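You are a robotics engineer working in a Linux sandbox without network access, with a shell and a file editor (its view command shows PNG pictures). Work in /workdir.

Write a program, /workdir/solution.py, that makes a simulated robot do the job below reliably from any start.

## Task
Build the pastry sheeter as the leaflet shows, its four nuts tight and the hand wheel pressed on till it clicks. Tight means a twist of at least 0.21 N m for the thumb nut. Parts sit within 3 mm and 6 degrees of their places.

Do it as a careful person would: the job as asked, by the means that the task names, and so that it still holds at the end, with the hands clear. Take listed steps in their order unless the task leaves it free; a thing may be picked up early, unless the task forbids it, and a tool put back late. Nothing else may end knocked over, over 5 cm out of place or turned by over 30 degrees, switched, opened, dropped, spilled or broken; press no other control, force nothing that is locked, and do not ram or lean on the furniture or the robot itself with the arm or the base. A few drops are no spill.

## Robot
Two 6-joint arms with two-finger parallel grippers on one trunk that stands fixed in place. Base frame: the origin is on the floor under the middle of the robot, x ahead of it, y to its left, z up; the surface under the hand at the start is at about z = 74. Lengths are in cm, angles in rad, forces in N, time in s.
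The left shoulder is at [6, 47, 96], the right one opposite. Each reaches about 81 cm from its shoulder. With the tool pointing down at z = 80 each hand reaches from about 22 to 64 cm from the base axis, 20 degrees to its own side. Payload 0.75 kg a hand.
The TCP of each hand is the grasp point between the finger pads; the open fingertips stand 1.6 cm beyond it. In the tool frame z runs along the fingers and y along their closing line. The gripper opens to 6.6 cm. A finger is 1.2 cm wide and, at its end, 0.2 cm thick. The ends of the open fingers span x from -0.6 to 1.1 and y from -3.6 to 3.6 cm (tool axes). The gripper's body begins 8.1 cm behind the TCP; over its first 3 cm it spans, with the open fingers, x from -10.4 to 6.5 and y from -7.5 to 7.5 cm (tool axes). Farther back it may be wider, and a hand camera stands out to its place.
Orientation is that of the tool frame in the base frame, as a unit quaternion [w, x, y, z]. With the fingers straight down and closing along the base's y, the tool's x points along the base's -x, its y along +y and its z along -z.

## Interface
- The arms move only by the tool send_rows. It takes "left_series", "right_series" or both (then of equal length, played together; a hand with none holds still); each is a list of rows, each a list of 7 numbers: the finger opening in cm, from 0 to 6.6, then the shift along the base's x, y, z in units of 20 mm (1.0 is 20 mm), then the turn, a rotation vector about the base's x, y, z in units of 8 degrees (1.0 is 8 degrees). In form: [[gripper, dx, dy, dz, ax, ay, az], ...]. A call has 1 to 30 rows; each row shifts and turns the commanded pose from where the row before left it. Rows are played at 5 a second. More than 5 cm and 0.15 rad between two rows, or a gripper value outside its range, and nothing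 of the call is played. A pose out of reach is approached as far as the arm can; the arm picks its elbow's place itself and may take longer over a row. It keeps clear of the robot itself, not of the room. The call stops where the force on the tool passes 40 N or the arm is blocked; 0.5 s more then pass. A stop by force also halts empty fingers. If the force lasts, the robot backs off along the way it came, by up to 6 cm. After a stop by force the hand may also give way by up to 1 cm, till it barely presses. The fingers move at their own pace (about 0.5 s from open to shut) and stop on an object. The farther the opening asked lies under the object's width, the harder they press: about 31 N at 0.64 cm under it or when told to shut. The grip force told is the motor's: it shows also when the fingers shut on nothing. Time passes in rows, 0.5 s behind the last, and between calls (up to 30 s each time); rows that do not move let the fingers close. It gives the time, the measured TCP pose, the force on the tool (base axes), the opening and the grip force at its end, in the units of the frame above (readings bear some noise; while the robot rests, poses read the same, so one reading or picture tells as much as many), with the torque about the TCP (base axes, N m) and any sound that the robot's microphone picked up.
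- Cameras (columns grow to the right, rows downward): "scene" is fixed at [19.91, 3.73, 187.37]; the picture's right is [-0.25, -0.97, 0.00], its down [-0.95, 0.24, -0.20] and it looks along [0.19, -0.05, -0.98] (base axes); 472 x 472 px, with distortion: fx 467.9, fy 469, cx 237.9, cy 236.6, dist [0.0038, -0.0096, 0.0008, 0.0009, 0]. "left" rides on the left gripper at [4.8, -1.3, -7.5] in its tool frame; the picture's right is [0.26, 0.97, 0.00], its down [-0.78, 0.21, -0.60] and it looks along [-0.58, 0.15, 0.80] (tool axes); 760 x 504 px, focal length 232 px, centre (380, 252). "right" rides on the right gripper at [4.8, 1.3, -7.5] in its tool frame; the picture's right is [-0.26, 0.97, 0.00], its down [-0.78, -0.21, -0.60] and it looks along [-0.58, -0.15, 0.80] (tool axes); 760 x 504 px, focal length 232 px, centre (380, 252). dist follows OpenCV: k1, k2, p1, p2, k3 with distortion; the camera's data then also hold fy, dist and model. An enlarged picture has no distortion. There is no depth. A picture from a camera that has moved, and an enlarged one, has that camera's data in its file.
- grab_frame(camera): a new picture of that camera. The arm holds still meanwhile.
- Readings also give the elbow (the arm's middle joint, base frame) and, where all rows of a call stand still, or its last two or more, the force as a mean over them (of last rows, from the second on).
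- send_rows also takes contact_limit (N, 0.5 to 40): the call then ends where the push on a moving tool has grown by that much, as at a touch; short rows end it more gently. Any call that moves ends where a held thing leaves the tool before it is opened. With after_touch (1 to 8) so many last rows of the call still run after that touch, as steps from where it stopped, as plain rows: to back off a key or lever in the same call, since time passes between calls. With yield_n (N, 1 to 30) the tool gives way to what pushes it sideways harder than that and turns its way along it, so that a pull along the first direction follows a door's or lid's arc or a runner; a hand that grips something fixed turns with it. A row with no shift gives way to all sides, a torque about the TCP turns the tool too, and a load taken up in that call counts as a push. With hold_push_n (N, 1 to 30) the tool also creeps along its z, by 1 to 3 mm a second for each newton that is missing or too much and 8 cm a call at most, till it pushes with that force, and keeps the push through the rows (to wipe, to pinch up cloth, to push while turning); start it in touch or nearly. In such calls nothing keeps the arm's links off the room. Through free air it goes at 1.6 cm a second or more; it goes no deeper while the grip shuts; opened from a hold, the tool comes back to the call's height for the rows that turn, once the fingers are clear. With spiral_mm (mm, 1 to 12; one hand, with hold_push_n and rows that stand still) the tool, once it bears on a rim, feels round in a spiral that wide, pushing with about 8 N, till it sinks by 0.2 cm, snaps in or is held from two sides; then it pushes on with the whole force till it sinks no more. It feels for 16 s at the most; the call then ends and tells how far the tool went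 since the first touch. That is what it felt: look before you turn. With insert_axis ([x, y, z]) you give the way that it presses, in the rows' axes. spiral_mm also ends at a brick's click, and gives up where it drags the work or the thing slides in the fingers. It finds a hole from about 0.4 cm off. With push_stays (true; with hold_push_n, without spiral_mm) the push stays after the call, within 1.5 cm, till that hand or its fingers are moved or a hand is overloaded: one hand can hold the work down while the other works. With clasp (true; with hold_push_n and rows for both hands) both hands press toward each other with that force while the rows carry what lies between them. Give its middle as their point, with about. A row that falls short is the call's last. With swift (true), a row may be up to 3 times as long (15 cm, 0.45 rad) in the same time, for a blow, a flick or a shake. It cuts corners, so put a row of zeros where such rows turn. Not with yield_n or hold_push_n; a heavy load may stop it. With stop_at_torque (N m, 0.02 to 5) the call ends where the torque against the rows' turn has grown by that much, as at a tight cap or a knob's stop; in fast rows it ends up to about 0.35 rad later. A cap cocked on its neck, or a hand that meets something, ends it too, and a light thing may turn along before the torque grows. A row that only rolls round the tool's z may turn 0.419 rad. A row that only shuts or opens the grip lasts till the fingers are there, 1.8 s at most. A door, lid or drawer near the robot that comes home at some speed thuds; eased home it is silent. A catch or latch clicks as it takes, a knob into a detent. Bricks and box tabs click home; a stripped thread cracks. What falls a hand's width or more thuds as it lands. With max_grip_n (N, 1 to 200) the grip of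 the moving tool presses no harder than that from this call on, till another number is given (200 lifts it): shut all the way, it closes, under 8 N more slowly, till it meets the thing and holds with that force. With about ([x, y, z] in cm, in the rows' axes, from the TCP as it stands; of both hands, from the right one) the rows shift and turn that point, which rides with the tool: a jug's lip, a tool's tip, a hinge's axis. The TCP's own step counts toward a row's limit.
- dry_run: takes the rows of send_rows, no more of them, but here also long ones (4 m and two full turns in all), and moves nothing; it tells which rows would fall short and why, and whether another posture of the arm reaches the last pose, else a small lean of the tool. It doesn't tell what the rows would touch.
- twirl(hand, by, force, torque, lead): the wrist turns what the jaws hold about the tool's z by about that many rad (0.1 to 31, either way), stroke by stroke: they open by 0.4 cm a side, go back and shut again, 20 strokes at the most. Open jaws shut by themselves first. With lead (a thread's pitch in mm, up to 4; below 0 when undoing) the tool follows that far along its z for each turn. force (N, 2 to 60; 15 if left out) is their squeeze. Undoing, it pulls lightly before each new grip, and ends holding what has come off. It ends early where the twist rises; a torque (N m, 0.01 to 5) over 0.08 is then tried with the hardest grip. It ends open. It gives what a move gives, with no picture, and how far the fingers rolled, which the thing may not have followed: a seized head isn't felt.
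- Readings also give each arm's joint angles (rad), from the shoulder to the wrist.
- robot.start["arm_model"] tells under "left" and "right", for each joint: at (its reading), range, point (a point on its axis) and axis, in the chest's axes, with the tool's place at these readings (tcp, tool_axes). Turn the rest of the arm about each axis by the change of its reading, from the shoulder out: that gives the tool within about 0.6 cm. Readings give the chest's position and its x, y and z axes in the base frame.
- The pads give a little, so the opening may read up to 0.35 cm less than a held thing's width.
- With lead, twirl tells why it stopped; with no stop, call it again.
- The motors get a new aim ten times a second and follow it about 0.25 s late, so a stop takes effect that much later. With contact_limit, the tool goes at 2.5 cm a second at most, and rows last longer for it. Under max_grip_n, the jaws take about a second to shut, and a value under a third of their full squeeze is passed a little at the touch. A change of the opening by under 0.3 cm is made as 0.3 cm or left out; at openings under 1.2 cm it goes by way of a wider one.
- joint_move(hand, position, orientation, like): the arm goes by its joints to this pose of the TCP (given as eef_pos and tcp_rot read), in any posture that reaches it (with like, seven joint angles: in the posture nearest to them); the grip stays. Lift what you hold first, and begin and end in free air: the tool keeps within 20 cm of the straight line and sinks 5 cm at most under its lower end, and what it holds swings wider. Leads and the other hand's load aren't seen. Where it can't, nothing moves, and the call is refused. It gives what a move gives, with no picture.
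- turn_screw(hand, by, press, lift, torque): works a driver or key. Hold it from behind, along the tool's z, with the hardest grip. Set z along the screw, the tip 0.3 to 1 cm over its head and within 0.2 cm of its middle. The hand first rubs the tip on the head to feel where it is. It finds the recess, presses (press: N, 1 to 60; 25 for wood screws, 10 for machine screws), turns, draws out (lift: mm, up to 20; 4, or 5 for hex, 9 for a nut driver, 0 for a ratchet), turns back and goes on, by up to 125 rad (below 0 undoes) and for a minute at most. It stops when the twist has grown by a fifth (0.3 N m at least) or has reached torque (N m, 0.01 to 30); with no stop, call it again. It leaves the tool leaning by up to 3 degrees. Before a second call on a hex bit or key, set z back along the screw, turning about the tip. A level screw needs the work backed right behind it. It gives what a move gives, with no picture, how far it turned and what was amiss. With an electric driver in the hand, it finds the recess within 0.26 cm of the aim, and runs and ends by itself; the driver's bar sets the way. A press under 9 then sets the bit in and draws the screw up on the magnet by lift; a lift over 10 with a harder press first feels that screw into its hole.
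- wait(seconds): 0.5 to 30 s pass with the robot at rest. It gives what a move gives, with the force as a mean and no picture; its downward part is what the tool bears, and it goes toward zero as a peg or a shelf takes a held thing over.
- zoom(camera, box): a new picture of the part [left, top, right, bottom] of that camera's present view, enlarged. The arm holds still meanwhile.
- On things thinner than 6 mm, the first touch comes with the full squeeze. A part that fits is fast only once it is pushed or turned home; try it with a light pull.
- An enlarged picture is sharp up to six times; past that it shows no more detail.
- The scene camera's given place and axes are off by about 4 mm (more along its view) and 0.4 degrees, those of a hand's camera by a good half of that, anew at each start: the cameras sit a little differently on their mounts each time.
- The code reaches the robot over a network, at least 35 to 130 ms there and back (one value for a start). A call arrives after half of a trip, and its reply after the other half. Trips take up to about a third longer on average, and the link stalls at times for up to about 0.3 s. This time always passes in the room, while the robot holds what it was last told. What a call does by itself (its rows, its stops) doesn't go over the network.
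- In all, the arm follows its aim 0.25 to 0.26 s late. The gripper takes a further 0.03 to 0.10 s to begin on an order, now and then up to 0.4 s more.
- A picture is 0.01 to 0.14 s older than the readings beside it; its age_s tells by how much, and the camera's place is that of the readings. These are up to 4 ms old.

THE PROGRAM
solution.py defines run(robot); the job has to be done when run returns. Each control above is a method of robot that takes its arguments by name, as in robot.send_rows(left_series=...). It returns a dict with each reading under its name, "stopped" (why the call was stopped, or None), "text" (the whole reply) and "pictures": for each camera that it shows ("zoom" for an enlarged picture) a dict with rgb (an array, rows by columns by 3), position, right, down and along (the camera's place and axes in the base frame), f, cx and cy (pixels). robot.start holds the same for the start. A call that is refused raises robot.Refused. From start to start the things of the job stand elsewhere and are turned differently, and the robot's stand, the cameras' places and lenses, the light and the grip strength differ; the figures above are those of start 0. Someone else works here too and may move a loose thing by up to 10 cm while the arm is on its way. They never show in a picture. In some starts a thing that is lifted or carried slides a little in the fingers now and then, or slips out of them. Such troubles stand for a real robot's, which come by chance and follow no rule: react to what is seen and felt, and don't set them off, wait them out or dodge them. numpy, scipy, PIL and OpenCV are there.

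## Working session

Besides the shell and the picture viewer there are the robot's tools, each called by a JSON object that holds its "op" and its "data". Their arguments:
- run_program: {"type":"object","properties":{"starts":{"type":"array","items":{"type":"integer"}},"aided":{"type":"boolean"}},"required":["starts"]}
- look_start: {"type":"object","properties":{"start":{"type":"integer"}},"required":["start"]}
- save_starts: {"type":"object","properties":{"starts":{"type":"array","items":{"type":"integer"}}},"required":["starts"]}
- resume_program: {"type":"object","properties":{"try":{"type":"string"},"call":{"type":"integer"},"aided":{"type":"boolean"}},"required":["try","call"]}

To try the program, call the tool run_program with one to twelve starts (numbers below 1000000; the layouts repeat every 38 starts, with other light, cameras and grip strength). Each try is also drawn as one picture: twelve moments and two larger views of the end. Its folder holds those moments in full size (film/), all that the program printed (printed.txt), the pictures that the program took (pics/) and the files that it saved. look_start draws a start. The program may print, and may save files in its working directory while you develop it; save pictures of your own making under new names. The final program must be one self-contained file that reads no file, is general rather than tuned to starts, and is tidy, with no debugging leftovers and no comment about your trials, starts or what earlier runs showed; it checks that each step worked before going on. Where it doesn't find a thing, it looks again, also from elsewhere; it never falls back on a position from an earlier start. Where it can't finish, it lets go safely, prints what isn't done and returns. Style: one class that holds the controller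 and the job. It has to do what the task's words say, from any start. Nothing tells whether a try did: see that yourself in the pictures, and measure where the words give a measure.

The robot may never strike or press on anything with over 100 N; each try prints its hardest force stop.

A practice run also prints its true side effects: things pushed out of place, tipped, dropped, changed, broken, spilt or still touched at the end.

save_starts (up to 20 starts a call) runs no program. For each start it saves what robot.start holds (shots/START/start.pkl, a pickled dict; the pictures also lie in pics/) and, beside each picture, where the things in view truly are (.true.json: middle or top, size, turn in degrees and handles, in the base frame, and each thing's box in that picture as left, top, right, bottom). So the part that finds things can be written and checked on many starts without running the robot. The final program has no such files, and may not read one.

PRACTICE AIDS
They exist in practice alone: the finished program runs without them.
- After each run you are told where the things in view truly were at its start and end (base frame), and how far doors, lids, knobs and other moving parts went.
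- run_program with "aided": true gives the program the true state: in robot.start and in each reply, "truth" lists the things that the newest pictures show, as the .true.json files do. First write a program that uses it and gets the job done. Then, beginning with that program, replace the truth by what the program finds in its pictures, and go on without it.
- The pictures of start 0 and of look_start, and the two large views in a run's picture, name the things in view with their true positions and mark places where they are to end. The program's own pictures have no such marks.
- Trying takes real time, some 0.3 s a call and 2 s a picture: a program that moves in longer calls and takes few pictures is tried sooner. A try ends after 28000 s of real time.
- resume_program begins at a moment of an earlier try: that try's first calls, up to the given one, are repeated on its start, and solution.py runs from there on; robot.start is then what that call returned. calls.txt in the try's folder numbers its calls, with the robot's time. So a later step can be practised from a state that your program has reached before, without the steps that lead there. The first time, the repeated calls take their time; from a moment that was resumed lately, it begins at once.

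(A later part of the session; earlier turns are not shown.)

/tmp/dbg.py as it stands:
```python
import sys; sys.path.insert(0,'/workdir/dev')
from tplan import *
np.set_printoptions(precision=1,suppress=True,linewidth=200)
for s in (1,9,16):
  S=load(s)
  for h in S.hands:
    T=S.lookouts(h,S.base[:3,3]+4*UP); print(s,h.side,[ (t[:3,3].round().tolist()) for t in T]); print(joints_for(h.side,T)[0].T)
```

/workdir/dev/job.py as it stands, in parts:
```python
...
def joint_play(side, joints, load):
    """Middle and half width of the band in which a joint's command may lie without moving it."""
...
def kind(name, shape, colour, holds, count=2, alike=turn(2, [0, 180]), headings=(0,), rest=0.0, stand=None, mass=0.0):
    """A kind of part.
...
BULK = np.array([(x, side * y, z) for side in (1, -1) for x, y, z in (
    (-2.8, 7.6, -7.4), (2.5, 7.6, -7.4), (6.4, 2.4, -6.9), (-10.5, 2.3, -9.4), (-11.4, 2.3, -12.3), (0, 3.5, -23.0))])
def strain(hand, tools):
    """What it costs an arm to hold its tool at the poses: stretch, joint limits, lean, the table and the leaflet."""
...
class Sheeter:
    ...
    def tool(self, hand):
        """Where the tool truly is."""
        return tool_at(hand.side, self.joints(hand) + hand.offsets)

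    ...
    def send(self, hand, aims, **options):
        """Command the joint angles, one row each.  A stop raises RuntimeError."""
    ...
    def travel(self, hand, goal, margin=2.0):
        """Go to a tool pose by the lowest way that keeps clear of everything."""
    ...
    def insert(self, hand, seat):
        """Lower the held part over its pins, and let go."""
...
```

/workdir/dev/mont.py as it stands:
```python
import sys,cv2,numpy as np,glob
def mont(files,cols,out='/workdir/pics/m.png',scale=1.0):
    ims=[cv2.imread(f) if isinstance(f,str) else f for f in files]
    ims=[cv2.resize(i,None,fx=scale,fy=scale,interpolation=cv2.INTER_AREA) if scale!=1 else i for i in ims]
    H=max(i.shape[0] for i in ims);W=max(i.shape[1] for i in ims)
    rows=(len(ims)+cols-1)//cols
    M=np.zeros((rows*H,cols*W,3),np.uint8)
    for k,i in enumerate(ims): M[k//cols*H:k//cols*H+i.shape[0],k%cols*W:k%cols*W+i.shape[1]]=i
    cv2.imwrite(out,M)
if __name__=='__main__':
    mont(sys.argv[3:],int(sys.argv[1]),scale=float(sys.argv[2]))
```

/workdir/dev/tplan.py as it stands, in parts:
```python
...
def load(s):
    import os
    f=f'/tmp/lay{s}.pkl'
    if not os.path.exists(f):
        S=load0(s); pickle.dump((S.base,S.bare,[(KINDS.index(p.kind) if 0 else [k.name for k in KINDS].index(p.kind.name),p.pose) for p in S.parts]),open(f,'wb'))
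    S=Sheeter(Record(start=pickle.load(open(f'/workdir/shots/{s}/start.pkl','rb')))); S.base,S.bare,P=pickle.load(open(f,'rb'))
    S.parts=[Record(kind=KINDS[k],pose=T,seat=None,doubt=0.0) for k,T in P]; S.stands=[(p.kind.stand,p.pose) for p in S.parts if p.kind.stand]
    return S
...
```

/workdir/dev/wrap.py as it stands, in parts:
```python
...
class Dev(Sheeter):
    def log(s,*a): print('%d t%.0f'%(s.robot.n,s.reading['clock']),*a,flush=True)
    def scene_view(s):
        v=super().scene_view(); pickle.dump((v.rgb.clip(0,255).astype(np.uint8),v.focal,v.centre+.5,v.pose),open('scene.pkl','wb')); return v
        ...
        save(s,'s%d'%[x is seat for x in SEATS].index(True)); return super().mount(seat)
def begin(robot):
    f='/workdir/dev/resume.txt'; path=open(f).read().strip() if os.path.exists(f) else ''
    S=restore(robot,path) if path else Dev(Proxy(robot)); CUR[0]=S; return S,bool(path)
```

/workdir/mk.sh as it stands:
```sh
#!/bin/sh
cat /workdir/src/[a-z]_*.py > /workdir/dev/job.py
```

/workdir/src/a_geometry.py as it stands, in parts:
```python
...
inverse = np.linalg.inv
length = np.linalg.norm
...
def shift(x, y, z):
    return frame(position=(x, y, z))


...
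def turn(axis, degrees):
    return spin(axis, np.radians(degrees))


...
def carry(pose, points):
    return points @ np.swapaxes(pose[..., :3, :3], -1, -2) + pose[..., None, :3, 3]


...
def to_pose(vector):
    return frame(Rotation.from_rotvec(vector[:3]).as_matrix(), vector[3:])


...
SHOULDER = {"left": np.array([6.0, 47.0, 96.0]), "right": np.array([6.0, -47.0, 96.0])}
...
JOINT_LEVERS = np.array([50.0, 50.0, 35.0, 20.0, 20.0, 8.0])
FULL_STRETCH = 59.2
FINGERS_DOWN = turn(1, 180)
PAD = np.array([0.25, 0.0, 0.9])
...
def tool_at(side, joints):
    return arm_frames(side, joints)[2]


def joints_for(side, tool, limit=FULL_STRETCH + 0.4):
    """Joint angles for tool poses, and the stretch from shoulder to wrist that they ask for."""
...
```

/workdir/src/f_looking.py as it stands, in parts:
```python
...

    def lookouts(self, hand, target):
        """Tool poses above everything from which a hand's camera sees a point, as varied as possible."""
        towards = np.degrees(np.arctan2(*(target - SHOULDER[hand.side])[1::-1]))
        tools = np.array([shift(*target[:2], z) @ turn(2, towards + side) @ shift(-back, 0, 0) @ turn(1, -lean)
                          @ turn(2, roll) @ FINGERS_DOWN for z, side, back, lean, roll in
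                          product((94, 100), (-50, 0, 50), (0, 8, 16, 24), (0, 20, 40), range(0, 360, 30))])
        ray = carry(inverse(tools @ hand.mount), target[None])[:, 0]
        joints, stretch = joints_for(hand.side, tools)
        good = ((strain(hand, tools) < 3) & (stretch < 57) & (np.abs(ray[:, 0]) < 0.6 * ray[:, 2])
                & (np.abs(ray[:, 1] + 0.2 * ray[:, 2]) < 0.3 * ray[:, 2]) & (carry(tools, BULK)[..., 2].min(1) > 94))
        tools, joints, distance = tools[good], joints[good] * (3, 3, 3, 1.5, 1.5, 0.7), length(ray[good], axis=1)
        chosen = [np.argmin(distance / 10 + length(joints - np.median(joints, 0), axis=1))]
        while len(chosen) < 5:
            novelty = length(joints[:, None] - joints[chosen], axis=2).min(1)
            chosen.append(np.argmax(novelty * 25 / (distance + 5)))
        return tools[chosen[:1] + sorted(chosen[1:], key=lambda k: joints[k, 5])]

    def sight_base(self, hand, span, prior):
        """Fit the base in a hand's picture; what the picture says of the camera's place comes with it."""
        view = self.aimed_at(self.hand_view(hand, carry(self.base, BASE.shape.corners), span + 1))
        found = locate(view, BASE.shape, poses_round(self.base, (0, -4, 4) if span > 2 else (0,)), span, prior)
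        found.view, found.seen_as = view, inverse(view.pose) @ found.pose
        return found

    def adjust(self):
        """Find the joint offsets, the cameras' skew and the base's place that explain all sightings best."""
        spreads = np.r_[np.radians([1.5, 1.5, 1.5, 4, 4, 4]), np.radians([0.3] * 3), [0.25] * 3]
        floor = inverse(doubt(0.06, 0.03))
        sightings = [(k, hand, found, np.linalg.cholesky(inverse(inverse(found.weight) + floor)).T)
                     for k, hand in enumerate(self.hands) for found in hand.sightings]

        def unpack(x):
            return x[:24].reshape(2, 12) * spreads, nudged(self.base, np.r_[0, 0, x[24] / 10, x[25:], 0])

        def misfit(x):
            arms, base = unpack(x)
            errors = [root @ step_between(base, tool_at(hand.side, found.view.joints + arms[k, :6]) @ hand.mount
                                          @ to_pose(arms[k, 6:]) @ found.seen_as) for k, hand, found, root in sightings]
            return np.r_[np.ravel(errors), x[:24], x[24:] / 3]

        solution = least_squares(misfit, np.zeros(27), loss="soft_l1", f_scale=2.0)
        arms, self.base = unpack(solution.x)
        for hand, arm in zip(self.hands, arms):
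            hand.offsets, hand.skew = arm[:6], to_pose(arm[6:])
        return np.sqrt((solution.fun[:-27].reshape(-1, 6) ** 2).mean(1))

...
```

```bash
cd /workdir && python - <<'E'
p='src/f_looking.py'; s=open(p).read()
a=s.index('    def lookouts('); b=s.index('    def sight_base(')
s=s[:a]+'''    def lookouts(self, hand, target):
        """Tool poses above everything from which a hand's camera sees a point and learns the most about its arm."""
        towards = np.degrees(np.arctan2(*(target - SHOULDER[hand.side])[1::-1]))
        spots = np.array([shift(*target[:2], z) @ turn(2, towards + side) @ shift(-back, 0, 0) @ turn(2, -side)
                          for z, side, back in product((94, 99), (-50, 0, 50), (0, 7, 14, 21))])
        leans = turn(0, [-25, 0, 25])[:, None, None] @ turn(1, [0, -15, -30])[:, None] @ turn(2, np.arange(0, 360, 30))
        tools = (spots[:, None] @ leans.reshape(-1, 4, 4) @ FINGERS_DOWN).reshape(-1, 4, 4)
        ray = carry(inverse(tools @ hand.mount), target[None])[:, 0]
        joints, stretch = joints_for(hand.side, tools)
        good = ((strain(hand, tools) < 3) & (stretch < 57) & (np.abs(ray[:, 0]) < 0.6 * ray[:, 2])
                & (np.abs(ray[:, 1] + 0.2 * ray[:, 2]) < 0.3 * ray[:, 2]) & (carry(tools, BULK)[..., 2].min(1) > 94))
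        tools, joints, distance = tools[good], joints[good], length(ray[good], axis=1)
        errors = 1e-3 * np.diag(ARM_ERRORS)
        cameras = tool_at(hand.side, joints[:, None] + errors[:, :6]) @ hand.mount @ [to_pose(e[6:]) for e in errors]
        motions = shift(*-target) @ cameras @ inverse(tools @ hand.mount)[:, None] @ shift(*target)
        effects = 1e3 * np.c_[20 * motions[..., (2, 0, 1), (1, 2, 0)], motions[..., :3, 3]]
        effects = np.concatenate([effects, np.tile(np.eye(6)[2:5], (len(tools), 1, 1))], 1)
        gains = effects @ effects.transpose(0, 2, 1) / (0.03 * (distance / 25) ** 2)[:, None, None] ** 2
        chosen = []
        for _ in range(5):
            chosen.append(np.argmax(np.linalg.slogdet(np.eye(15) + gains[chosen].sum(0) + gains)[1]))
        return tools[sorted(chosen, key=lambda k: joints[k, 5])]

'''+s[b:]
s=s.replace('''        spreads = np.r_[np.radians([1.5, 1.5, 1.5, 4, 4, 4]), np.radians([0.3] * 3), [0.25] * 3]
''','').replace("reshape(2, 12) * spreads","reshape(2, 12) * ARM_ERRORS")
open(p,'w').write(s)
p='src/a_geometry.py'; s=open(p).read()
s=s.replace("FULL_STRETCH = 59.2\n","ARM_ERRORS = np.r_[np.radians([1.5, 1.5, 1.5, 4, 4, 4, 0.3, 0.3, 0.3]), 0.25, 0.25, 0.25]  # joints, camera mount\nFULL_STRETCH = 59.2\n")
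open(p,'w').write(s)
E
./mk.sh; python /tmp/dbg.py | head -14
```

```text
1 left [[33.0, -11.0, 94.0], [39.0, -1.0, 94.0], [39.0, -1.0, 94.0], [39.0, -1.0, 94.0], [51.0, 1.0, 94.0]]
[[-1.  -1.1 -1.1 -0.8 -0.9]
 [ 0.7  0.7  0.5  0.7  0.7]
 [ 1.1  1.   1.4  1.   1.1]
 [-0.5  0.5  0.6 -0.5  0.5]
 [ 0.9  1.3  0.9  1.3  0.9]
 [-2.1 -0.7 -0.4  1.2  2.6]]
1 right [[47.0, -12.0, 94.0], [47.0, -12.0, 94.0], [47.0, -12.0, 94.0], [47.0, -12.0, 94.0], [47.0, -12.0, 94.0]]
[[ 0.9  0.9  0.5  0.5  0.9]
 [ 0.7  0.4  0.4  0.7  0.4]
 [ 0.9  1.6  1.6  0.9  1.6]
 [-0.4 -0.7  0.7  0.4 -0.7]
 [ 1.6  0.8  0.8  1.6  0.8]
 [-2.4 -0.6  0.1  2.4  2.5]]
```

{"op": "run_program", "data": {"starts": [19]}}

```text
start 19: the program ran to its end; ended at 155 s after 98 calls; force stops 0; side effects: sh bed0 is still touched; picture: runs/013_start19/film.png
truly, at the start (base frame, cm): sheeter base middle [42.0, -2.5, 81.1], turned -90.0 degrees; black bearing block middle [26.8, -15.0, 76.1], turned -61.0 degrees; black bearing block middle [28.0, -40.4, 76.1], turned -9.0 degrees; red bearing block middle [27.9, -23.6, 76.2], turned -54.0 degrees; red bearing block middle [27.5, -31.0, 76.2], turned -109.0 degrees; white bearing block middle [56.5, -18.9, 75.2], turned -176.0 degrees; white bearing block middle [36.7, -40.8, 75.2], turned -23.0 degrees; long-axle roller middle [28.0, 26.9, 77.0], turned 178.0 degrees; short-axle roller middle [35.6, 28.1, 77.0], turned 178.0 degrees; steel dough bed middle [44.5, 23.5, 75.4], turned -78.0 degrees; yellow dough guide middle [46.5, -39.1, 74.9], turned -61.0 degrees; steel dough bed middle [53.4, 25.3, 75.4], turned -78.0 degrees; yellow dough guide middle [50.0, -23.5, 74.9], turned 179.0 degrees; bridge plate middle [39.3,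 -25.0, 75.5], turned 90.0 degrees; thumb nut middle [42.2, 12.2, 74.7], turned 115.0 degrees; thumb nut middle [26.7, 11.3, 74.7], turned -45.0 degrees
truly, at the end (base frame, cm): sheeter base middle [42.0, -2.5, 81.1], turned -90.0 degrees; black bearing block middle [26.8, -15.0, 76.1], turned -61.0 degrees; black bearing block middle [28.0, -40.4, 76.1], turned -9.0 degrees; red bearing block middle [27.9, -23.6, 76.2], turned -54.0 degrees; red bearing block middle [27.5, -31.0, 76.2], turned -109.0 degrees; white bearing block middle [56.5, -18.9, 75.2], turned -176.0 degrees; white bearing block middle [36.7, -40.8, 75.2], turned -23.0 degrees; long-axle roller middle [28.0, 26.9, 77.0], turned 178.0 degrees; short-axle roller middle [35.6, 28.1, 77.0], turned 178.0 degrees; steel dough bed middle [36.3, -2.4, 84.3], turned 91.0 degrees; yellow dough guide middle [46.5, -39.1, 74.9], turned -61.0 degrees; steel dough bed middle [47.4, -2.6, 81.2], turned -90.0 degrees; yellow dough guide middle [50.0, -23.5, 74.9], turned 179.0 degrees; bridge plate middle [39.3, -25.0, 75.5], turned 90.0 degrees; thumb nut middle [42.2, 12.2, 74.7], turned 115.0 degrees; thumb nut middle [26.7, 11.3, 74.7], turned -45.0 degrees
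.3 0.  0.2] deg[-0.1 -0.1  0. ]
    53 settle 5 mm[-1.3  0.9  0.9] deg[-0.3 -0.3  0.3]
    54 slide [-0.7 -1.5 -1.7] F[1. 0. 5.] d47.2
    55 settle 1 mm[-0.2  0.4  0.6] deg[-0.1  0.1  0.1]
    56 shut 5.73
    57 slide [0.5 0.7 1.1] F[ -3.   2. -10.] d47.2
    58 feel dough bed sc 0.63 n 139 mm[-0.  -0.6  0.1] deg[-0.3  0.2  0.4]
58 t99 plan dough bed 0s cost 4.3 left +1.5/-20 
    60 sight_base base sc 0.49 n 357 mm[ 0.8 -0.1 -0.6] deg[ 0.   0.3 -0.3]
    61 feel dough bed sc 0.71 n 140 mm[ 0.2 -0.   0.1] deg[0.  0.2 0.1]
    62 slide [-0.7 -0.1  0.5] F[-23.  23.  -0.] d58.7
    67 settle 5 mm[-3.1  0.1  1.9] deg[ 0.  -0.2 -0.2]
    68 slide [-0.4  1.   1.1] F[-17.  19.   3.] d58.6
    69 slide [-0.1  0.8  0.8] F[-16.  18.   2.] d58.6
    72 check_seated dough bed sc 0.76 n 208 mm[-0.1 -0.6 -0.1] deg[ 0.1 -0.1  0.4]
72 t118 plan dough bed 0s cost 2.9 left +0.0/+10 
    76 sight dough bed sc 0.83 n 208 mm[-1.  -0.3 -0.7] deg[-0.1  0.1 -0. ]
    77 slide [0.6 0.4 0.5] F[ 2. -1.  5.] d47.8
    78 sight dough bed sc 0.82 n 203 mm[-0.   0.1  0.2] deg[-0.   0.1 -0. ]
    81 settle 3 mm[ 0.6 -0.2  0.6] deg[-0.1 -0.1 -0.2]
    82 slide [ 2.8 -3.5  3.6] F[-13.   9.   4.] d47.7
    83 settle 1 mm[ 0.7  0.2 -0.6] deg[-0.2 -0.1  0.2]
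    84 shut 5.73
    85 slide [-1.2  0.9  1.5] F[-3.  1. -9.] d47.7
    86 feel dough bed sc 0.73 n 170 mm[ 0.3 -0.3  0.1] deg[-0.1  0.   0. ]
86 t137 plan dough bed 0s cost 0.5 left +0.0/+10 
    89 sight_base base sc 0.49 n 104 mm[-1.4  0.3 -0.6] deg[ 0.  -0.   0.9]
    90 feel dough bed sc 0.71 n 172 mm[ 0.5  0.2 -2.6] deg[ 0.1 -0.3 -0.1]
    91 slide [ 0.6  1.2 -1.6] F[-2.  2.  2.] d55.6
    96 settle 5 mm[-0.9  0.1  1.5] deg[ 0.1 -0.1  0. ]
    97 slide [ 0.6 -0.8  5.9] F[ 1. -0.  9.] d55.4
    98 slide [-2.1  1.2 -3.1] F[-1.  2. -9.] d55.7
Traceback (most recent call last):
  File "solution.py", line 9, in run
    if not any(p.seat is seat for p in s.parts): s.mount(seat)
                                                 ~~~~~~~^^^^^^
  File "/workdir/dev/wrap.py", line 76, in mount
    save(s,'s%d'%[x is seat for x in SEATS].index(True)); return super().mount(seat)
                                                                 ~~~~~~~~~~~~~^^^^^^
  File "/workdir/dev/job.py", line 1394, in mount
    return self.insert(plan.hand, seat)
           ~~~~~~~~~~~^^^^^^^^^^^^^^^^^
  File "/workdir/dev/job.py", line 1366, in insert
    raise RuntimeError(f"the {part.kind.name} does not go on")
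RuntimeError: the dough bed does not go on
```

```bash
cd /workdir && sed -i 's/^def begin(robot):/def begin(robot):\n    sys.stdout=open("log.txt","w",buffering=1)/' dev/wrap.py; head -24 runs/013_start19/printed.txt | cut -c1-230; cd runs/013_start19/ov; python /workdir/dev/mont.py 2 0.9 0089*.jpg 0090*.jpg 0060*.jpg 0086*.jpg
```

```text
    15 sight_base base sc 0.59 n 1133 mm[-1.  10.9  7.8] deg[ 3.7 -3.2  1.6]
    17 sight_base base sc 0.63 n 830 mm[ 1.7 -0.1  0.2] deg[-0.2  0.  -0.1]
    19 sight_base base sc 0.61 n 947 mm[ 4.3  1.7 -0.7] deg[-0.3 -0.2  0.2]
    21 sight_base base sc 0.61 n 756 mm[ 0.1 -0.1  0.6] deg[-0.   0.3  0.1]
    23 sight_base base sc 0.65 n 967 mm[ 0.  -0.5  0.2] deg[ 0.1 -0.  -0.1]
    26 sight_base base sc 0.53 n 906 mm[11.9 10.9 -2.4] deg[-0.   0.1 -1.2]
    28 sight_base base sc 0.55 n 698 mm[ 1.2 -1.2  1.4] deg[ 0.2 -0.3  0.3]
    30 sight_base base sc 0.52 n 998 mm[4.9 5.3 1.8] deg[0.3 0.  0.1]
    32 sight_base base sc 0.52 n 842 mm[-0.3 -1.2 -0.4] deg[0.1 0.6 0. ]
    34 sight_base base sc 0.53 n 875 mm[-0.  -0.3  0.2] deg[0.2 0.4 0. ]
35 t68 calib base [42.01 -2.38] yaw -89.8 misfit [1.3 1.6 1.2 1.3 1.4 1.  1.1 1.  1.  1.4] scene [-0.34  0.61]
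    left [ 0.14 -0.3   0.36 -0.13 -0.01  0.04] mm[ 0.5 -0.3 -2.1] deg[ 0.  -0.1 -0.1]
    right [-1.4  -0.82  1.14  4.74 -1.37 -0.22] mm[ 1.8 -2.2  2.3] deg[-0.2  0.1  0. ]
44 t68 survey brpl(39,-25) dobe(44,24) dobe(53,26) loro(34,-54) shro(35,28) hawh(66,-36) rebl(28,-24) rebl(28,-31) blbl(27,-15) blbl(28,-41) whbl(57,-19) whbl(37,-41) dogu(47,-39) dogu(50,-24) thnu(55,-8) thnu(42,12) thnu(28,-1) t
44 t68 plan dough bed 0s cost 7.2 left +1.5/-20 
    46 sight dough bed sc 0.72 n 208 mm[-1.5  0.2  0.1] deg[-0.1  0.   0.1]
    47 slide [1.9 1.6 2.2] F[-4.  2.  5.] d47.2
    48 sight dough bed sc 0.70 n 197 mm[0.3 0.  0.2] deg[-0.1 -0.1  0. ]
    53 settle 5 mm[-1.3  0.9  0.9] deg[-0.3 -0.3  0.3]
    54 slide [-0.7 -1.5 -1.7] F[1. 0. 5.] d47.2
    55 settle 1 mm[-0.2  0.4  0.6] deg[-0.1  0.1  0.1]
    56 shut 5.73
    57 slide [0.5 0.7 1.1] F[ -3.   2. -10.] d47.2
    58 feel dough bed sc 0.63 n 139 mm[-0.  -0.6  0.1] deg[-0.3  0.2  0.4]
```

View /workdir/pics/m.png

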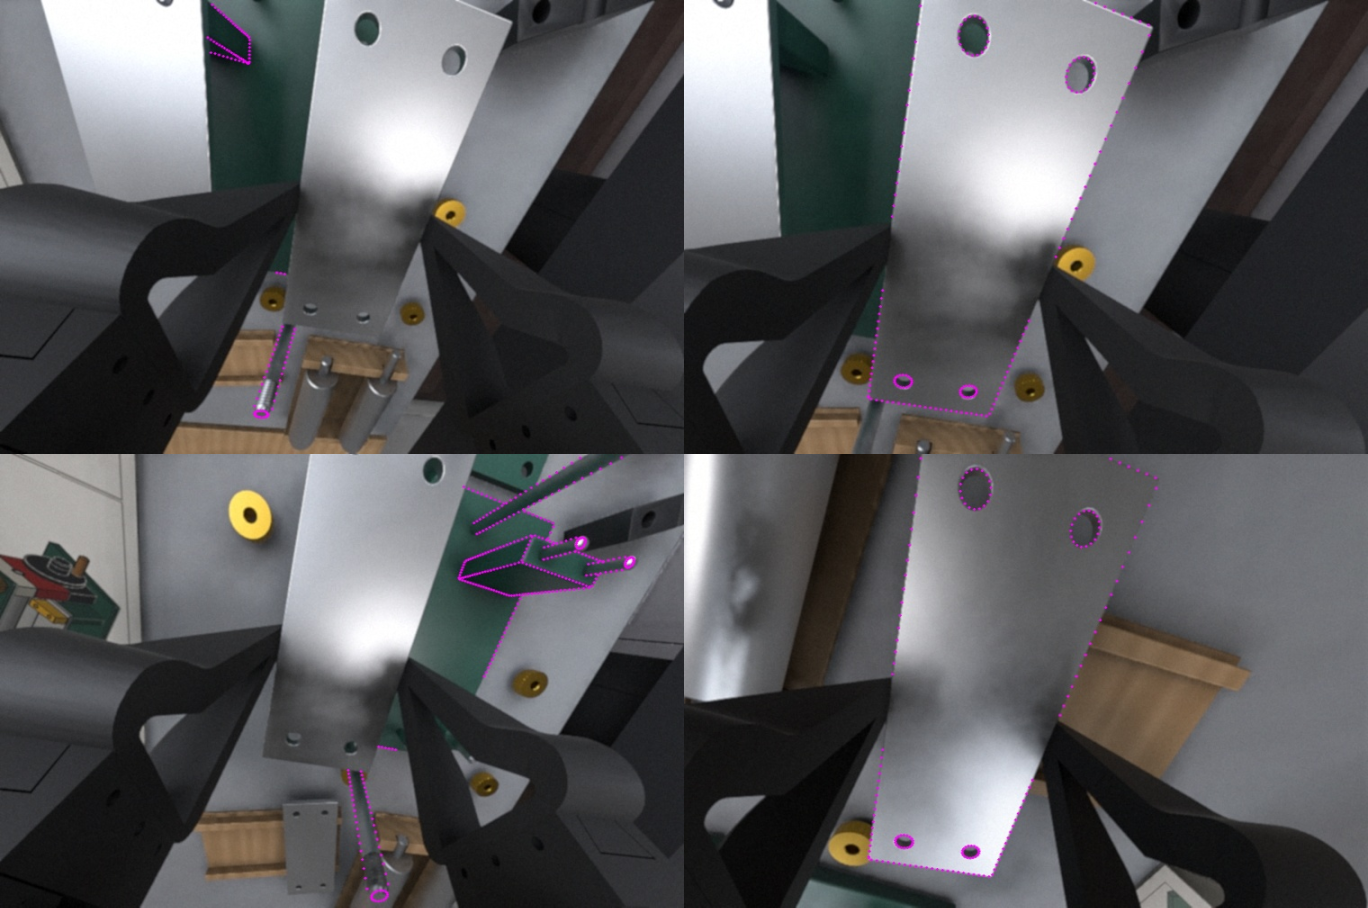

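```bash
cd /workdir && python - <<'E'
p='dev/wrap.py'; s=open(p).read()
s=s.replace('''    def scene_view(s):''','''    def send(s,hand,aims,**k):
        a0,q0=hand.aim.copy(),s.joints(hand)
        try: super().send(hand,aims,**k)
        finally:
            with open('moves.pkl','ab') as f: pickle.dump(dict(n=s.robot.n,side=hand.side,a0=a0,q0=q0,aims=np.array(aims),q=s.joints(hand),F=s.reading[hand.side+'_wrist_force'],T=s.reading[hand.side+'_wrist_torque'],held=hand.part and hand.part.kind.name,who=[sys._getframe(i).f_code.co_name for i in (1,2,3,4)],trim=hand.trim.copy(),t=s.reading['clock']),f)
    def scene_view(s):''')
s+='''def moves(f):
    o=[]
    with open(f,'rb') as h:
        while True:
            try: o.append(pickle.load(h))
            except EOFError: return o
'''
open(p,'w').write(s)
E
ls runs/013_start19/*.pkl; echo /workdir/runs/013_start19/state_0044_surveyed.pkl > dev/resume.txt
cat > solution.py <<'E'
import sys; sys.path.insert(0,'/workdir/dev')
from wrap import *
def run(robot):
    s,resumed=begin(robot)
    h=s.hands[0]
    # staircase of each joint in small steps, up and down, at a far and a near posture
    for pos in ((40,2,97),(38,22,92)):
        s.travel(h,shift(*pos)@turn(0,-0)@FINGERS_DOWN); print('d',joints_for('left',s.tool(h))[1])
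        for sign in (1,-1):
            for k in range(9):
                st=np.array([2,7,4,2.5,3,2])*1e-3*sign*(1 if k else 0)
                s.send(h,[h.aim+st]*2)
        for k in range(3):
            for sg in (1,-1): s.send(h,[h.aim+sg*np.array([12,50,30,15,18,12])*1e-3]*2)
        s.send(h,[h.aim]*3); s.reading=s.robot.wait(seconds=5); s.send(h,[h.aim]*1)
E
```

```text
runs/013_start19/scene.pkl
runs/013_start19/state_0044_s0.pkl
runs/013_start19/state_0044_surveyed.pkl
runs/013_start19/state_0072_s1.pkl
```

{"op": "resume_program", "data": {"try": "runs/013_start19", "call": 44}}

```text
start 19: the program ran to its end; ended at 141 s after 56 calls; force stops 0; side effects: none; picture: runs/014_start19/film.png
truly, at the start (base frame, cm): sheeter base middle [42.0, -2.5, 81.1], turned -90.0 degrees; black bearing block middle [26.8, -15.0, 76.1], turned -61.0 degrees; black bearing block middle [28.0, -40.4, 76.1], turned -9.0 degrees; red bearing block middle [27.9, -23.6, 76.2], turned -54.0 degrees; red bearing block middle [27.5, -31.0, 76.2], turned -109.0 degrees; white bearing block middle [56.5, -18.9, 75.2], turned -176.0 degrees; white bearing block middle [36.7, -40.8, 75.2], turned -23.0 degrees; long-axle roller middle [28.0, 26.9, 77.0], turned 178.0 degrees; short-axle roller middle [35.6, 28.1, 77.0], turned 178.0 degrees; steel dough bed middle [44.5, 23.5, 75.4], turned -78.0 degrees; yellow dough guide middle [46.5, -39.1, 74.9], turned -61.0 degrees; steel dough bed middle [53.4, 25.3, 75.4], turned -78.0 degrees; yellow dough guide middle [50.0, -23.5, 74.9], turned 179.0 degrees; bridge plate middle [39.3, -25.0, 75.5], turned 90.0 degrees; thumb nut middle [42.2, 12.2, 74.7], turned 115.0 degrees; thumb nut middle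 [26.7, 11.3, 74.7], turned -45.0 degrees
truly, at the end (base frame, cm): sheeter base middle [42.0, -2.5, 81.1], turned -90.0 degrees; black bearing block middle [26.8, -15.0, 76.1], turned -61.0 degrees; black bearing block middle [28.0, -40.4, 76.1], turned -9.0 degrees; red bearing block middle [27.9, -23.6, 76.2], turned -54.0 degrees; red bearing block middle [27.5, -31.0, 76.2], turned -109.0 degrees; white bearing block middle [56.5, -18.9, 75.2], turned -176.0 degrees; white bearing block middle [36.7, -40.8, 75.2], turned -23.0 degrees; long-axle roller middle [28.0, 26.9, 77.0], turned 178.0 degrees; short-axle roller middle [35.6, 28.1, 77.0], turned 178.0 degrees; steel dough bed middle [44.5, 23.5, 75.4], turned -78.0 degrees; yellow dough guide middle [46.5, -39.1, 74.9], turned -61.0 degrees; steel dough bed middle [53.4, 25.3, 75.4], turned -78.0 degrees; yellow dough guide middle [50.0, -23.5, 74.9], turned 179.0 degrees; bridge plate middle [39.3, -25.0, 75.5], turned 90.0 degrees; thumb nut middle [42.2, 12.2, 74.7], turned 115.0 degrees; thumb nut middle [26.7, 11.3, 74.7], turned -45.0 degrees
```

```bash
cd /workdir && cat > /tmp/dbg.py <<'E'
import sys; sys.path.insert(0,'/workdir/dev')
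from wrap import *
np.set_printoptions(precision=1,suppress=True,linewidth=200,formatter={'float':'{:6.1f}'.format})
M=moves('runs/014_start19/moves.pkl'); print(open('runs/014_start19/log.txt').read())
for m in M[:56]:
    if m['who'][0]=='follow': mid,half=joint_play('left',m['q'],0); print('model mid',mid*1e3,'half',half*1e3,'q',m['q'])
    print('cmd',(m['aims'][-1]-m['a0'])*1e3,'dq',(m['q']-m['q0'])*1e3,'lead',(m['aims'][-1]-m['q'])*1e3)
E
python /tmp/dbg.py | sed 's/  */ /g'
```

```text
d 59.5222422752874
d 43.68217532814339

model mid [ 0.0 -26.9 -5.6 0.0 0.0 0.0] half [ 2.8 21.5 7.9 3.5 4.5 2.5] q [ -0.9 0.8 0.6 -0.0 1.7 -0.9]
cmd [ 478.1 1231.2 -1578.9 0.0 344.4 -923.7] dq [ 475.5 1206.7 -1551.1 -5.4 349.0 -919.2] lead [ 3.5 -1.4 -27.5 -0.7 6.9 -1.9]
cmd [ 0.0 0.0 0.0 0.0 0.0 0.0] dq [ 0.0 0.0 0.0 0.0 0.0 0.0] lead [ 3.5 -1.4 -27.5 -0.7 6.9 -1.9]
cmd [ 2.0 7.0 4.0 2.5 3.0 2.0] dq [ 3.7 12.8 -9.1 -0.9 5.3 -0.2] lead [ 1.8 -7.2 -14.5 2.6 4.6 0.3]
cmd [ 2.0 7.0 4.0 2.5 3.0 2.0] dq [ 3.8 0.8 7.5 -0.4 -4.9 1.9] lead [ -0.1 -1.0 -17.9 5.6 12.5 0.4]
cmd [ 2.0 7.0 4.0 2.5 3.0 2.0] dq [ 1.6 0.5 22.8 4.2 -6.8 0.6] lead [ 0.4 5.5 -36.7 3.9 22.3 1.8]
cmd [ 2.0 7.0 4.0 2.5 3.0 2.0] dq [ 1.4 6.1 8.7 6.3 5.2 0.2] lead [ 0.9 6.4 -41.4 0.1 20.1 3.6]
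cmd [ 2.0 7.0 4.0 2.5 3.0 2.0] dq [ 2.5 15.4 -9.6 0.4 12.8 0.3] lead [ 0.4 -2.0 -27.8 2.1 10.2 5.3]
cmd [ 2.0 7.0 4.0 2.5 3.0 2.0] dq [ 1.3 -0.6 11.7 3.4 -9.2 0.8] lead [ 1.1 5.6 -35.6 1.3 22.5 6.5]
cmd [ 2.0 7.0 4.0 2.5 3.0 2.0] dq [ 2.2 4.9 0.2 -0.4 2.1 1.1] lead [ 0.9 7.8 -31.7 4.2 23.3 7.4]
cmd [ 2.0 7.0 4.0 2.5 3.0 2.0] dq [ 1.0 19.5 -4.3 4.8 15.8 7.3] lead [ 1.9 -4.8 -23.4 1.9 10.6 2.1]
cmd [ 0.0 0.0 0.0 0.0 0.0 0.0] dq [ 0.1 0.1 0.1 0.5 -0.1 -0.8] lead [ 1.8 -4.9 -23.5 1.4 10.6 3.0]
cmd [ -2.0 -7.0 -4.0 -2.5 -3.0 -2.0] dq [ 0.4 5.5 -24.7 -4.1 11.9 0.9] lead [ -0.6 -17.4 -2.8 3.0 -4.3 0.0]
cmd [ -2.0 -7.0 -4.0 -2.5 -3.0 -2.0] dq [ -0.3 0.2 8.8 -0.3 -16.5 0.7] lead [ -2.4 -24.5 -15.6 0.8 9.2 -2.7]
cmd [ -2.0 -7.0 -4.0 -2.5 -3.0 -2.0] dq [ -3.2 -0.2 -1.8 1.5 0.2 -1.4] lead [ -1.1 -31.3 -17.8 -3.2 6.1 -3.3]
cmd [ -2.0 -7.0 -4.0 -2.5 -3.0 -2.0] dq [ -1.3 -0.1 -7.4 -1.9 2.9 0.2] lead [ -1.8 -38.2 -14.5 -3.8 0.2 -5.5]
cmd [ -2.0 -7.0 -4.0 -2.5 -3.0 -2.0] dq [ -2.2 -0.1 -15.2 -3.8 1.4 -8.8] lead [ -1.6 -45.1 -3.3 -2.5 -4.2 1.3]
cmd [ -2.0 -7.0 -4.0 -2.5 -3.0 -2.0] dq [ -1.4 0.3 -13.4 -3.9 -0.9 0.0] lead [ -2.2 -52.4 6.1 -1.1 -6.3 -0.7]
cmd [ -2.0 -7.0 -4.0 -2.5 -3.0 -2.0] dq [ -1.2 -9.6 3.5 -2.6 -8.0 -0.3] lead [ -3.0 -49.8 -1.3 -1.0 -1.3 -2.4]
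cmd [ -2.0 -7.0 -4.0 -2.5 -3.0 -2.0] dq [ -4.3 -9.0 2.5 -1.4 -8.9 -4.2] lead [ -0.8 -47.9 -7.8 -2.1 4.7 -0.2]
cmd [ 12.0 50.0 30.0 15.0 18.0 12.0] dq [ 9.0 0.9 68.4 6.7 -1.7 9.3] lead [ 2.3 1.2 -46.3 6.2 24.4 2.5]
cmd [ -12.0 -50.0 -30.0 -15.0 -18.0 -12.0] dq [ -9.3 -12.5 -29.9 -9.7 -9.7 -9.7] lead [ -0.4 -36.2 -46.4 0.8 16.0 0.2]
cmd [ 12.0 50.0 30.0 15.0 18.0 12.0] dq [ 5.4 16.8 1.5 13.0 19.6 5.1] lead [ 6.1 -3.0 -17.8 2.9 14.4 7.1]
cmd [ -12.0 -50.0 -30.0 -15.0 -18.0 -12.0] dq [ -8.1 -32.7 15.7 -10.6 -36.1 -7.2] lead [ 2.3 -20.3 -63.5 -1.6 32.6 2.4]
cmd [ 12.0 50.0 30.0 15.0 18.0 12.0] dq [ 8.1 16.2 19.4 8.5 14.6 7.0] lead [ 6.2 13.5 -52.9 5.0 35.9 7.3]
cmd [ -12.0 -50.0 -30.0 -15.0 -18.0 -12.0] dq [ -4.4 -1.2 -40.7 -7.8 -2.2 -3.1] lead [ -1.4 -35.3 -42.2 -2.2 20.1 -1.5]
cmd [ 0.0 0.0 0.0 0.0 0.0 0.0] dq [ 0.0 0.1 -0.2 0.0 -0.3 0.0] lead [ -1.4 -35.3 -42.0 -2.2 20.4 -1.5]
cmd [ 0.0 0.0 0.0 0.0 0.0 0.0] dq [ 0.0 0.0 0.0 0.0 0.0 0.0] lead [ -1.4 -35.3 -42.0 -2.2 20.4 -1.5]
model mid [ 0.0 -17.8 -5.3 0.0 0.0 0.0] half [ 2.8 16.9 7.7 3.5 4.5 2.5] q [ -0.7 0.2 1.7 0.0 1.2 -0.7]
cmd [ 260.5 -626.5 1187.9 7.0 -583.8 265.5] dq [ 255.6 -627.4 1141.4 0.7 -552.5 263.4] lead [ 3.5 -34.4 4.5 4.0 -10.9 0.6]
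cmd [ 0.0 0.0 0.0 0.0 0.0 0.0] dq [ 0.6 -0.1 1.3 0.3 -1.3 1.2] lead [ 3.0 -34.3 3.2 3.8 -9.6 -0.6]
cmd [ 2.0 7.0 4.0 2.5 3.0 2.0] dq [ 1.1 -0.3 10.2 3.5 -6.3 -0.2] lead [ 3.9 -27.1 -3.0 2.7 -0.3 1.6]
cmd [ 2.0 7.0 4.0 2.5 3.0 2.0] dq [ 3.6 1.0 5.6 -0.9 -0.8 2.5] lead [ 2.2 -21.1 -4.6 6.1 3.5 1.1]
cmd [ 2.0 7.0 4.0 2.5 3.0 2.0] dq [ 3.9 -0.5 8.1 3.1 1.6 0.3] lead [ 0.3 -13.6 -8.7 5.4 4.9 2.8]
cmd [ 2.0 7.0 4.0 2.5 3.0 2.0] dq [ 0.2 0.0 2.5 5.2 1.8 0.1] lead [ 2.1 -6.6 -7.2 2.7 6.1 4.7]
cmd [ 2.0 7.0 4.0 2.5 3.0 2.0] dq [ 2.7 2.6 2.8 2.0 4.3 1.9] lead [ 1.4 -2.2 -6.0 3.2 4.8 4.8]
cmd [ 2.0 7.0 4.0 2.5 3.0 2.0] dq [ 3.2 5.7 1.9 1.0 3.6 2.9] lead [ 0.2 -0.8 -4.0 4.7 4.2 3.9]
cmd [ 2.0 7.0 4.0 2.5 3.0 2.0] dq [ 4.8 9.3 0.5 2.8 2.9 3.8] lead [ -2.6 -3.2 -0.5 4.3 4.3 2.1]
cmd [ 2.0 7.0 4.0 2.5 3.0 2.0] dq [ -0.1 5.7 8.8 3.8 0.7 4.6] lead [ -0.5 -1.9 -5.3 3.0 6.6 -0.5]
cmd [ 0.0 0.0 0.0 0.0 0.0 0.0] dq [ 0.1 0.1 0.2 0.1 -0.1 0.0] lead [ -0.6 -1.9 -5.5 3.0 6.7 -0.6]
cmd [ -2.0 -7.0 -4.0 -2.5 -3.0 -2.0] dq [ -0.3 0.1 -0.1 0.4 2.1 -1.3] lead [ -2.3 -9.1 -9.4 0.1 1.6 -1.3]
cmd [ -2.0 -7.0 -4.0 -2.5 -3.0 -2.0] dq [ 0.2 -0.2 0.3 -2.8 -1.9 -0.3] lead [ -4.5 -15.9 -13.7 0.3 0.5 -3.0]
cmd [ -2.0 -7.0 -4.0 -2.5 -3.0 -2.0] dq [ -4.4 -0.6 -1.5 0.2 -3.5 -2.3] lead [ -2.1 -22.3 -16.2 -2.4 0.9 -2.7]
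cmd [ -2.0 -7.0 -4.0 -2.5 -3.0 -2.0] dq [ -0.6 -0.4 -8.1 -3.6 -1.7 0.4] lead [ -3.5 -28.9 -12.1 -1.3 -0.4 -5.2]
cmd [ -2.0 -7.0 -4.0 -2.5 -3.0 -2.0] dq [ -0.2 -0.4 0.2 -7.2 -2.0 -3.1] lead [ -5.3 -35.5 -16.2 3.4 -1.4 -4.1]
cmd [ -2.0 -7.0 -4.0 -2.5 -3.0 -2.0] dq [ -2.0 -4.9 -4.8 -2.1 -4.5 -1.6] lead [ -5.3 -37.6 -15.4 3.0 0.1 -4.5]
cmd [ -2.0 -7.0 -4.0 -2.5 -3.0 -2.0] dq [ -4.7 -7.2 -4.2 -2.9 -5.5 -1.2] lead [ -2.7 -37.4 -15.2 3.4 2.7 -5.3]
cmd [ -2.0 -7.0 -4.0 -2.5 -3.0 -2.0] dq [ -1.7 -4.7 -2.1 0.4 -0.6 -1.0] lead [ -2.9 -39.7 -17.1 0.5 0.3 -6.3]
cmd [ 12.0 50.0 30.0 15.0 18.0 12.0] dq [ 9.2 21.0 -0.2 10.8 20.8 1.1] lead [ -0.2 -10.7 13.1 4.8 -2.5 4.7]
cmd [ -12.0 -50.0 -30.0 -15.0 -18.0 -12.0] dq [ -9.2 -16.2 -14.9 -6.7 -11.8 -3.8] lead [ -2.9 -44.5 -1.9 -3.6 -8.7 -3.5]
cmd [ 12.0 50.0 30.0 15.0 18.0 12.0] dq [ 7.4 13.3 17.2 9.9 9.0 1.7] lead [ 1.6 -7.8 10.8 1.6 0.3 6.8]
cmd [ -12.0 -50.0 -30.0 -15.0 -18.0 -12.0] dq [ -10.2 -17.7 -17.1 -11.4 -5.2 -3.7] lead [ -0.2 -40.1 -2.1 -2.0 -12.5 -1.5]
cmd [ 12.0 50.0 30.0 15.0 18.0 12.0] dq [ 13.5 15.9 19.8 9.9 4.2 6.2] lead [ -1.7 -5.9 8.2 3.1 1.3 4.3]
cmd [ -12.0 -50.0 -30.0 -15.0 -18.0 -12.0] dq [ -3.1 -13.6 -14.7 -15.3 -9.2 -0.4] lead [ -10.6 -42.3 -7.1 3.4 -7.4 -7.3]
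cmd [ 0.0 0.0 0.0 0.0 0.0 0.0] dq [ -0.0 -5.3 0.9 -0.6 -2.2 1.1] lead [ -10.6 -37.0 -8.0 4.0 -5.2 -8.4]
cmd [ 0.0 0.0 0.0 0.0 0.0 0.0] dq [ 0.0 0.0 0.0 0.0 0.0 0.0] lead [ -10.6 -36.9 -7.8 4.0 -5.3 -8.4]
```

```bash
cd /workdir && cat > solution.py <<'E'
import sys; sys.path.insert(0,'/workdir/dev')
from wrap import *
def run(robot):
    s,resumed=begin(robot)
    h=s.hands[0]
    s.travel(h,shift(40,5,97)@FINGERS_DOWN); print('d',joints_for('left',s.tool(h))[1])
    e=np.array([1,0,0,1,0,1.])
    def rep(tag):
        l=(h.aim-s.joints(h))*1e3; print(tag,l.round(1),np.array(s.reading['left_wrist_force']))
    for tag,f in (('one',lambda a,b:[b]),('one+0',lambda a,b:[b]*4),('ten',lambda a,b:list(np.linspace(a,b,11)[1:])),
                  ('taper',lambda a,b:[b+(a-b)*k for k in (.3,.1,.03,.01,.003,.001,0)])):
        for k in range(8):
            s.send(h,f(h.aim,h.aim+(-1)**k*.02*e)); rep(tag)
        s.reading=s.robot.wait(seconds=1); rep('  wait')
    for size in (1e-6,1e-4,5e-4):
        for k in range(6):
            s.send(h,[h.aim+(-1)**k*size*e]); rep('tiny%g'%size)
    print(s.reading['text'][:900])
E
```

```text
(no output)
```

{"op": "resume_program", "data": {"try": "runs/013_start19", "call": 44}}

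```text
start 19: the program ran to its end; ended at 146 s after 55 calls; force stops 0; side effects: none; picture: runs/015_start19/film.png
truly, at the start (base frame, cm): sheeter base middle [42.0, -2.5, 81.1], turned -90.0 degrees; black bearing block middle [26.8, -15.0, 76.1], turned -61.0 degrees; black bearing block middle [28.0, -40.4, 76.1], turned -9.0 degrees; red bearing block middle [27.9, -23.6, 76.2], turned -54.0 degrees; red bearing block middle [27.5, -31.0, 76.2], turned -109.0 degrees; white bearing block middle [56.5, -18.9, 75.2], turned -176.0 degrees; white bearing block middle [36.7, -40.8, 75.2], turned -23.0 degrees; long-axle roller middle [28.0, 26.9, 77.0], turned 178.0 degrees; short-axle roller middle [35.6, 28.1, 77.0], turned 178.0 degrees; steel dough bed middle [44.5, 23.5, 75.4], turned -78.0 degrees; yellow dough guide middle [46.5, -39.1, 74.9], turned -61.0 degrees; steel dough bed middle [53.4, 25.3, 75.4], turned -78.0 degrees; yellow dough guide middle [50.0, -23.5, 74.9], turned 179.0 degrees; bridge plate middle [39.3, -25.0, 75.5], turned 90.0 degrees; thumb nut middle [42.2, 12.2, 74.7], turned 115.0 degrees; thumb nut middle [26.7, 11.3, 74.7], turned -45.0 degrees
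truly, at the end (base frame, cm): sheeter base middle [42.0, -2.5, 81.1], turned -90.0 degrees; black bearing block middle [26.8, -15.0, 76.1], turned -61.0 degrees; black bearing block middle [28.0, -40.4, 76.1], turned -9.0 degrees; red bearing block middle [27.9, -23.6, 76.2], turned -54.0 degrees; red bearing block middle [27.5, -31.0, 76.2], turned -109.0 degrees; white bearing block middle [56.5, -18.9, 75.2], turned -176.0 degrees; white bearing block middle [36.7, -40.8, 75.2], turned -23.0 degrees; long-axle roller middle [28.0, 26.9, 77.0], turned 178.0 degrees; short-axle roller middle [35.6, 28.1, 77.0], turned 178.0 degrees; steel dough bed middle [44.5, 23.5, 75.4], turned -78.0 degrees; yellow dough guide middle [46.5, -39.1, 74.9], turned -61.0 degrees; steel dough bed middle [53.4, 25.3, 75.4], turned -78.0 degrees; yellow dough guide middle [50.0, -23.5, 74.9], turned 179.0 degrees; bridge plate middle [39.3, -25.0, 75.5], turned 90.0 degrees; thumb nut middle [42.2, 12.2, 74.7], turned 115.0 degrees; thumb nut middle [26.7, 11.3, 74.7], turned -45.0 degrees
```

```bash
cd /workdir && sed 's/  */ /g' runs/015_start19/log.txt
```

```text
d 57.81249053061508
one [ -1.8 1. -30.1 10.1 13.6 2.3] [ 1.1 -2.9 4.4]
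one [ -3.4 -1.6 -22.9 -1.2 5.5 -0.1] [-17.7 22.1 -7.6]
one [ 0.1 -4.1 -22.8 7.8 6. 3.1] [-12. 14.2 -3.1]
one [ -2.5 -4.6 -27.9 -1.8 15.6 0.3] [ 5.8 -7.9 5.4]
one [ -0.3 -4. -33.5 4.2 19.6 3.9] [ 6.4 -8.4 3.6]
one [ -4. -4.5 -33.6 -3.7 18.7 -1.5] [ 5.8 -5.8 3.1]
one [ 0.2 -4.3 -33.3 6.4 17.6 3.2] [-2.4 2.5 -0.7]
one [ -3. -4.2 -30.9 -3.2 12.3 -1.1] [-12.2 15.8 -5.2]
 wait [ -2.4 -4.2 -31. -3. 12.2 0.3] [-9.4 12.8 -4.6]
one+0 [ 1.8 -7.9 -20. 4.8 6.1 4.9] [-4.4 4.6 0.3]
one+0 [ -2.4 -7.5 -20.1 -3.2 7.2 1.2] [-0.2 -0.4 2.4]
one+0 [ -0. -7.2 -20.7 8.2 7.7 3.1] [ 1.9 -3.8 3.2]
one+0 [ -2.7 -7.9 -19.2 -1.3 8.7 0.2] [ 3.5 -3.4 3.3]
one+0 [ -1.3 -8. -18.3 3.5 8.4 2.4] [-4.9 5.7 0.4]
one+0 [ -2.3 -7.9 -19.2 1.1 5.9 1.4] [-1.1 3.2 1.8]
one+0 [ 1.1 -8. -17.3 2.1 3.9 3.4] [-5.4 5.2 0.3]
one+0 [ -1.6 -8.2 -14.1 -4.2 4.4 2.1] [-17.2 22.4 -7.7]
 wait [ -1.6 -8.2 -14.1 -4.2 4.4 2.1] [-17.5 22.3 -6.9]
ten [ 1.7 -12.4 -9.2 4.1 4.6 7.4] [ 5.9 -8.3 5.2]
ten [ -1.7 -12.6 -9.8 -2.1 0. 0.6] [-17.6 21.9 -7.4]
ten [ 1.3 -12.7 -17.2 6.4 7.9 5.8] [ 8.9 -11.3 6. ]
ten [ -3.6 -13. -14.7 0.9 9.4 -2.3] [ 1.3 -0.6 1.7]
ten [ -0.2 -12.4 -6.8 9. 3.6 2.1] [ 2.7 -4.5 5.5]
ten [ -2.3 -13.3 -9.9 -6.1 2.5 -4.8] [-2.6 3.5 0.2]
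ten [ 2.2 -13.5 -10.8 3.3 6.9 5.1] [ 7.2 -9.2 6. ]
ten [ -2.8 -13. -11.6 -3.4 6.1 -3. ] [ 3.9 -4.4 4.6]
 wait [ -2.8 -13. -11.6 -3.4 6.1 -3. ] [ 4.4 -3.5 3.6]
taper [ -0.7 -12.7 -12.6 7.8 6.2 0.3] [-3.4 4.5 -0.2]
taper [ -3.1 -13.9 -2.3 -1.2 0.8 -2.1] [ 6.2 -5.9 5. ]
taper [ 2.5 -14. -6.2 5.4 2.2 3.2] [ 5.8 -8.1 6.8]
taper [ -2.9 -14.1 -12.8 -3.3 5.9 -1. ] [-0.7 0.8 0.5]
taper [ 1.9 -14.2 -12.4 7.3 1.6 3.1] [-5.6 6.2 -1.3]
taper [ -1.9 -14.2 -14.9 -4.6 5.6 -1.5] [-2.5 3.6 -0.8]
taper [ 1.6 -14.2 -15.8 4.4 4.5 1.8] [-14.1 15.2 -6.2]
taper [ -0.4 -14.5 -15.4 -3. 4. 0.3] [-4.8 4.9 -0.7]
 wait [ -0.4 -14.5 -15.4 -3. 4. 0.3] [-4.8 5.8 -1.5]
tiny1e-06 [ -0.4 -14.5 -15.4 -3. 4. 0.3] [-5. 6.2 -1.6]
tiny1e-06 [ -0.4 -14.5 -15.4 -3. 4. 0.3] [-5. 5.8 -0.9]
tiny1e-06 [ -0.4 -14.5 -15.4 -3. 4. 0.3] [-3.8 6. -1.5]
tiny1e-06 [ -0.4 -14.5 -15.4 -3. 4. 0.3] [-4.3 5.8 -1.7]
tiny1e-06 [ -0.4 -14.5 -15.4 -3. 4. 0.3] [-4.7 5.8 -1.6]
tiny1e-06 [ -0.4 -14.5 -15.4 -3. 4. 0.3] [-3.1 6.2 -1. ]
tiny0.0001 [ -0.3 -14.5 -15.4 -2.9 4. 0.4] [-3.5 6.6 -1.9]
tiny0.0001 [ -0.4 -14.5 -15.4 -3. 4. 0.3] [-9. 10.2 -3.4]
tiny0.0001 [ -0.2 -14.1 -10. -2.4 0.6 0.4] [-16.9 21. -7.4]
tiny0.0001 [ -0.2 -14.5 -9.1 -3. -0.2 0.4] [-14.8 17.8 -7.7]
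tiny0.0001 [ -0.1 -14.5 -9. -2.9 -0.3 0.5] [-13.4 18.2 -6.2]
tiny0.0001 [ -0.3 -15.7 -2.2 -3.2 -3.6 0.3] [-15.4 20.6 -6. ]
tiny0.0005 [ 0.2 -15.8 -2.1 -2.6 -3.5 0.8] [-8.4 13.3 -2.6]
tiny0.0005 [ -0.3 -15.7 -2.2 -3.2 -3.6 0.3] [-14.6 17.5 -4.5]
tiny0.0005 [ 0.2 -15.7 -2.2 -2.7 -3.6 0.8] [-13.5 15.7 -5. ]
tiny0.0005 [ -0.3 -15.7 -2.2 -3.2 -3.6 0.3] [-13.4 17.2 -4.2]
tiny0.0005 [ 0.2 -15.9 -0.4 -2.7 -5.3 0.8] [-17.4 22.5 -7.9]
tiny0.0005 [ -0.3 -15.9 -0.4 -3.2 -5.3 0.3] [-12.8 16.9 -4.6]
clock: 145.7
left_eef_pos: [40.15, 4.93, 96.71]
left_tcp_rot: [-0.001, -0.002, 1.0, 0.003]
left_wrist_force: [-12.8, 16.9, -4.6]
left_wrist_torque: [0.02, -0.15, 0.02]
left_grip_width: 6.59
left_gripper_force: 0.1
left_joint angles: [0.89, 0.728, 0.0, 0.768, -0.002, 1.653, 0.894]
left_elbow: [21.41, 28.01, 114.39]
right_eef_pos: [11.69, -23.63, 101.05]
right_tcp_rot: [0.017, -0.645, 0.763, -0.041]
right_wrist_force: [2.8, 11.5, 2.9]
right_wrist_torque: [0.38, 0.0, -0.02]
right_grip_width: 6.59
right_gripper_force: 0.0
right_joint angles: [1.401, -0.361, 0.0, 2.107, -0.084, 1.424, 0.01]
right_elbow: [5.21, -51.9, 126.2]
left joints allow a turn about the tool's z of: [3.84, -2.094]
chest position: [-0.02, 0.01, 95.99]
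chest axes: [[1.0, 0.0, 0.0], [0.0, 1.0, 0.0], [0.0, 0.0, 1.0]]
```

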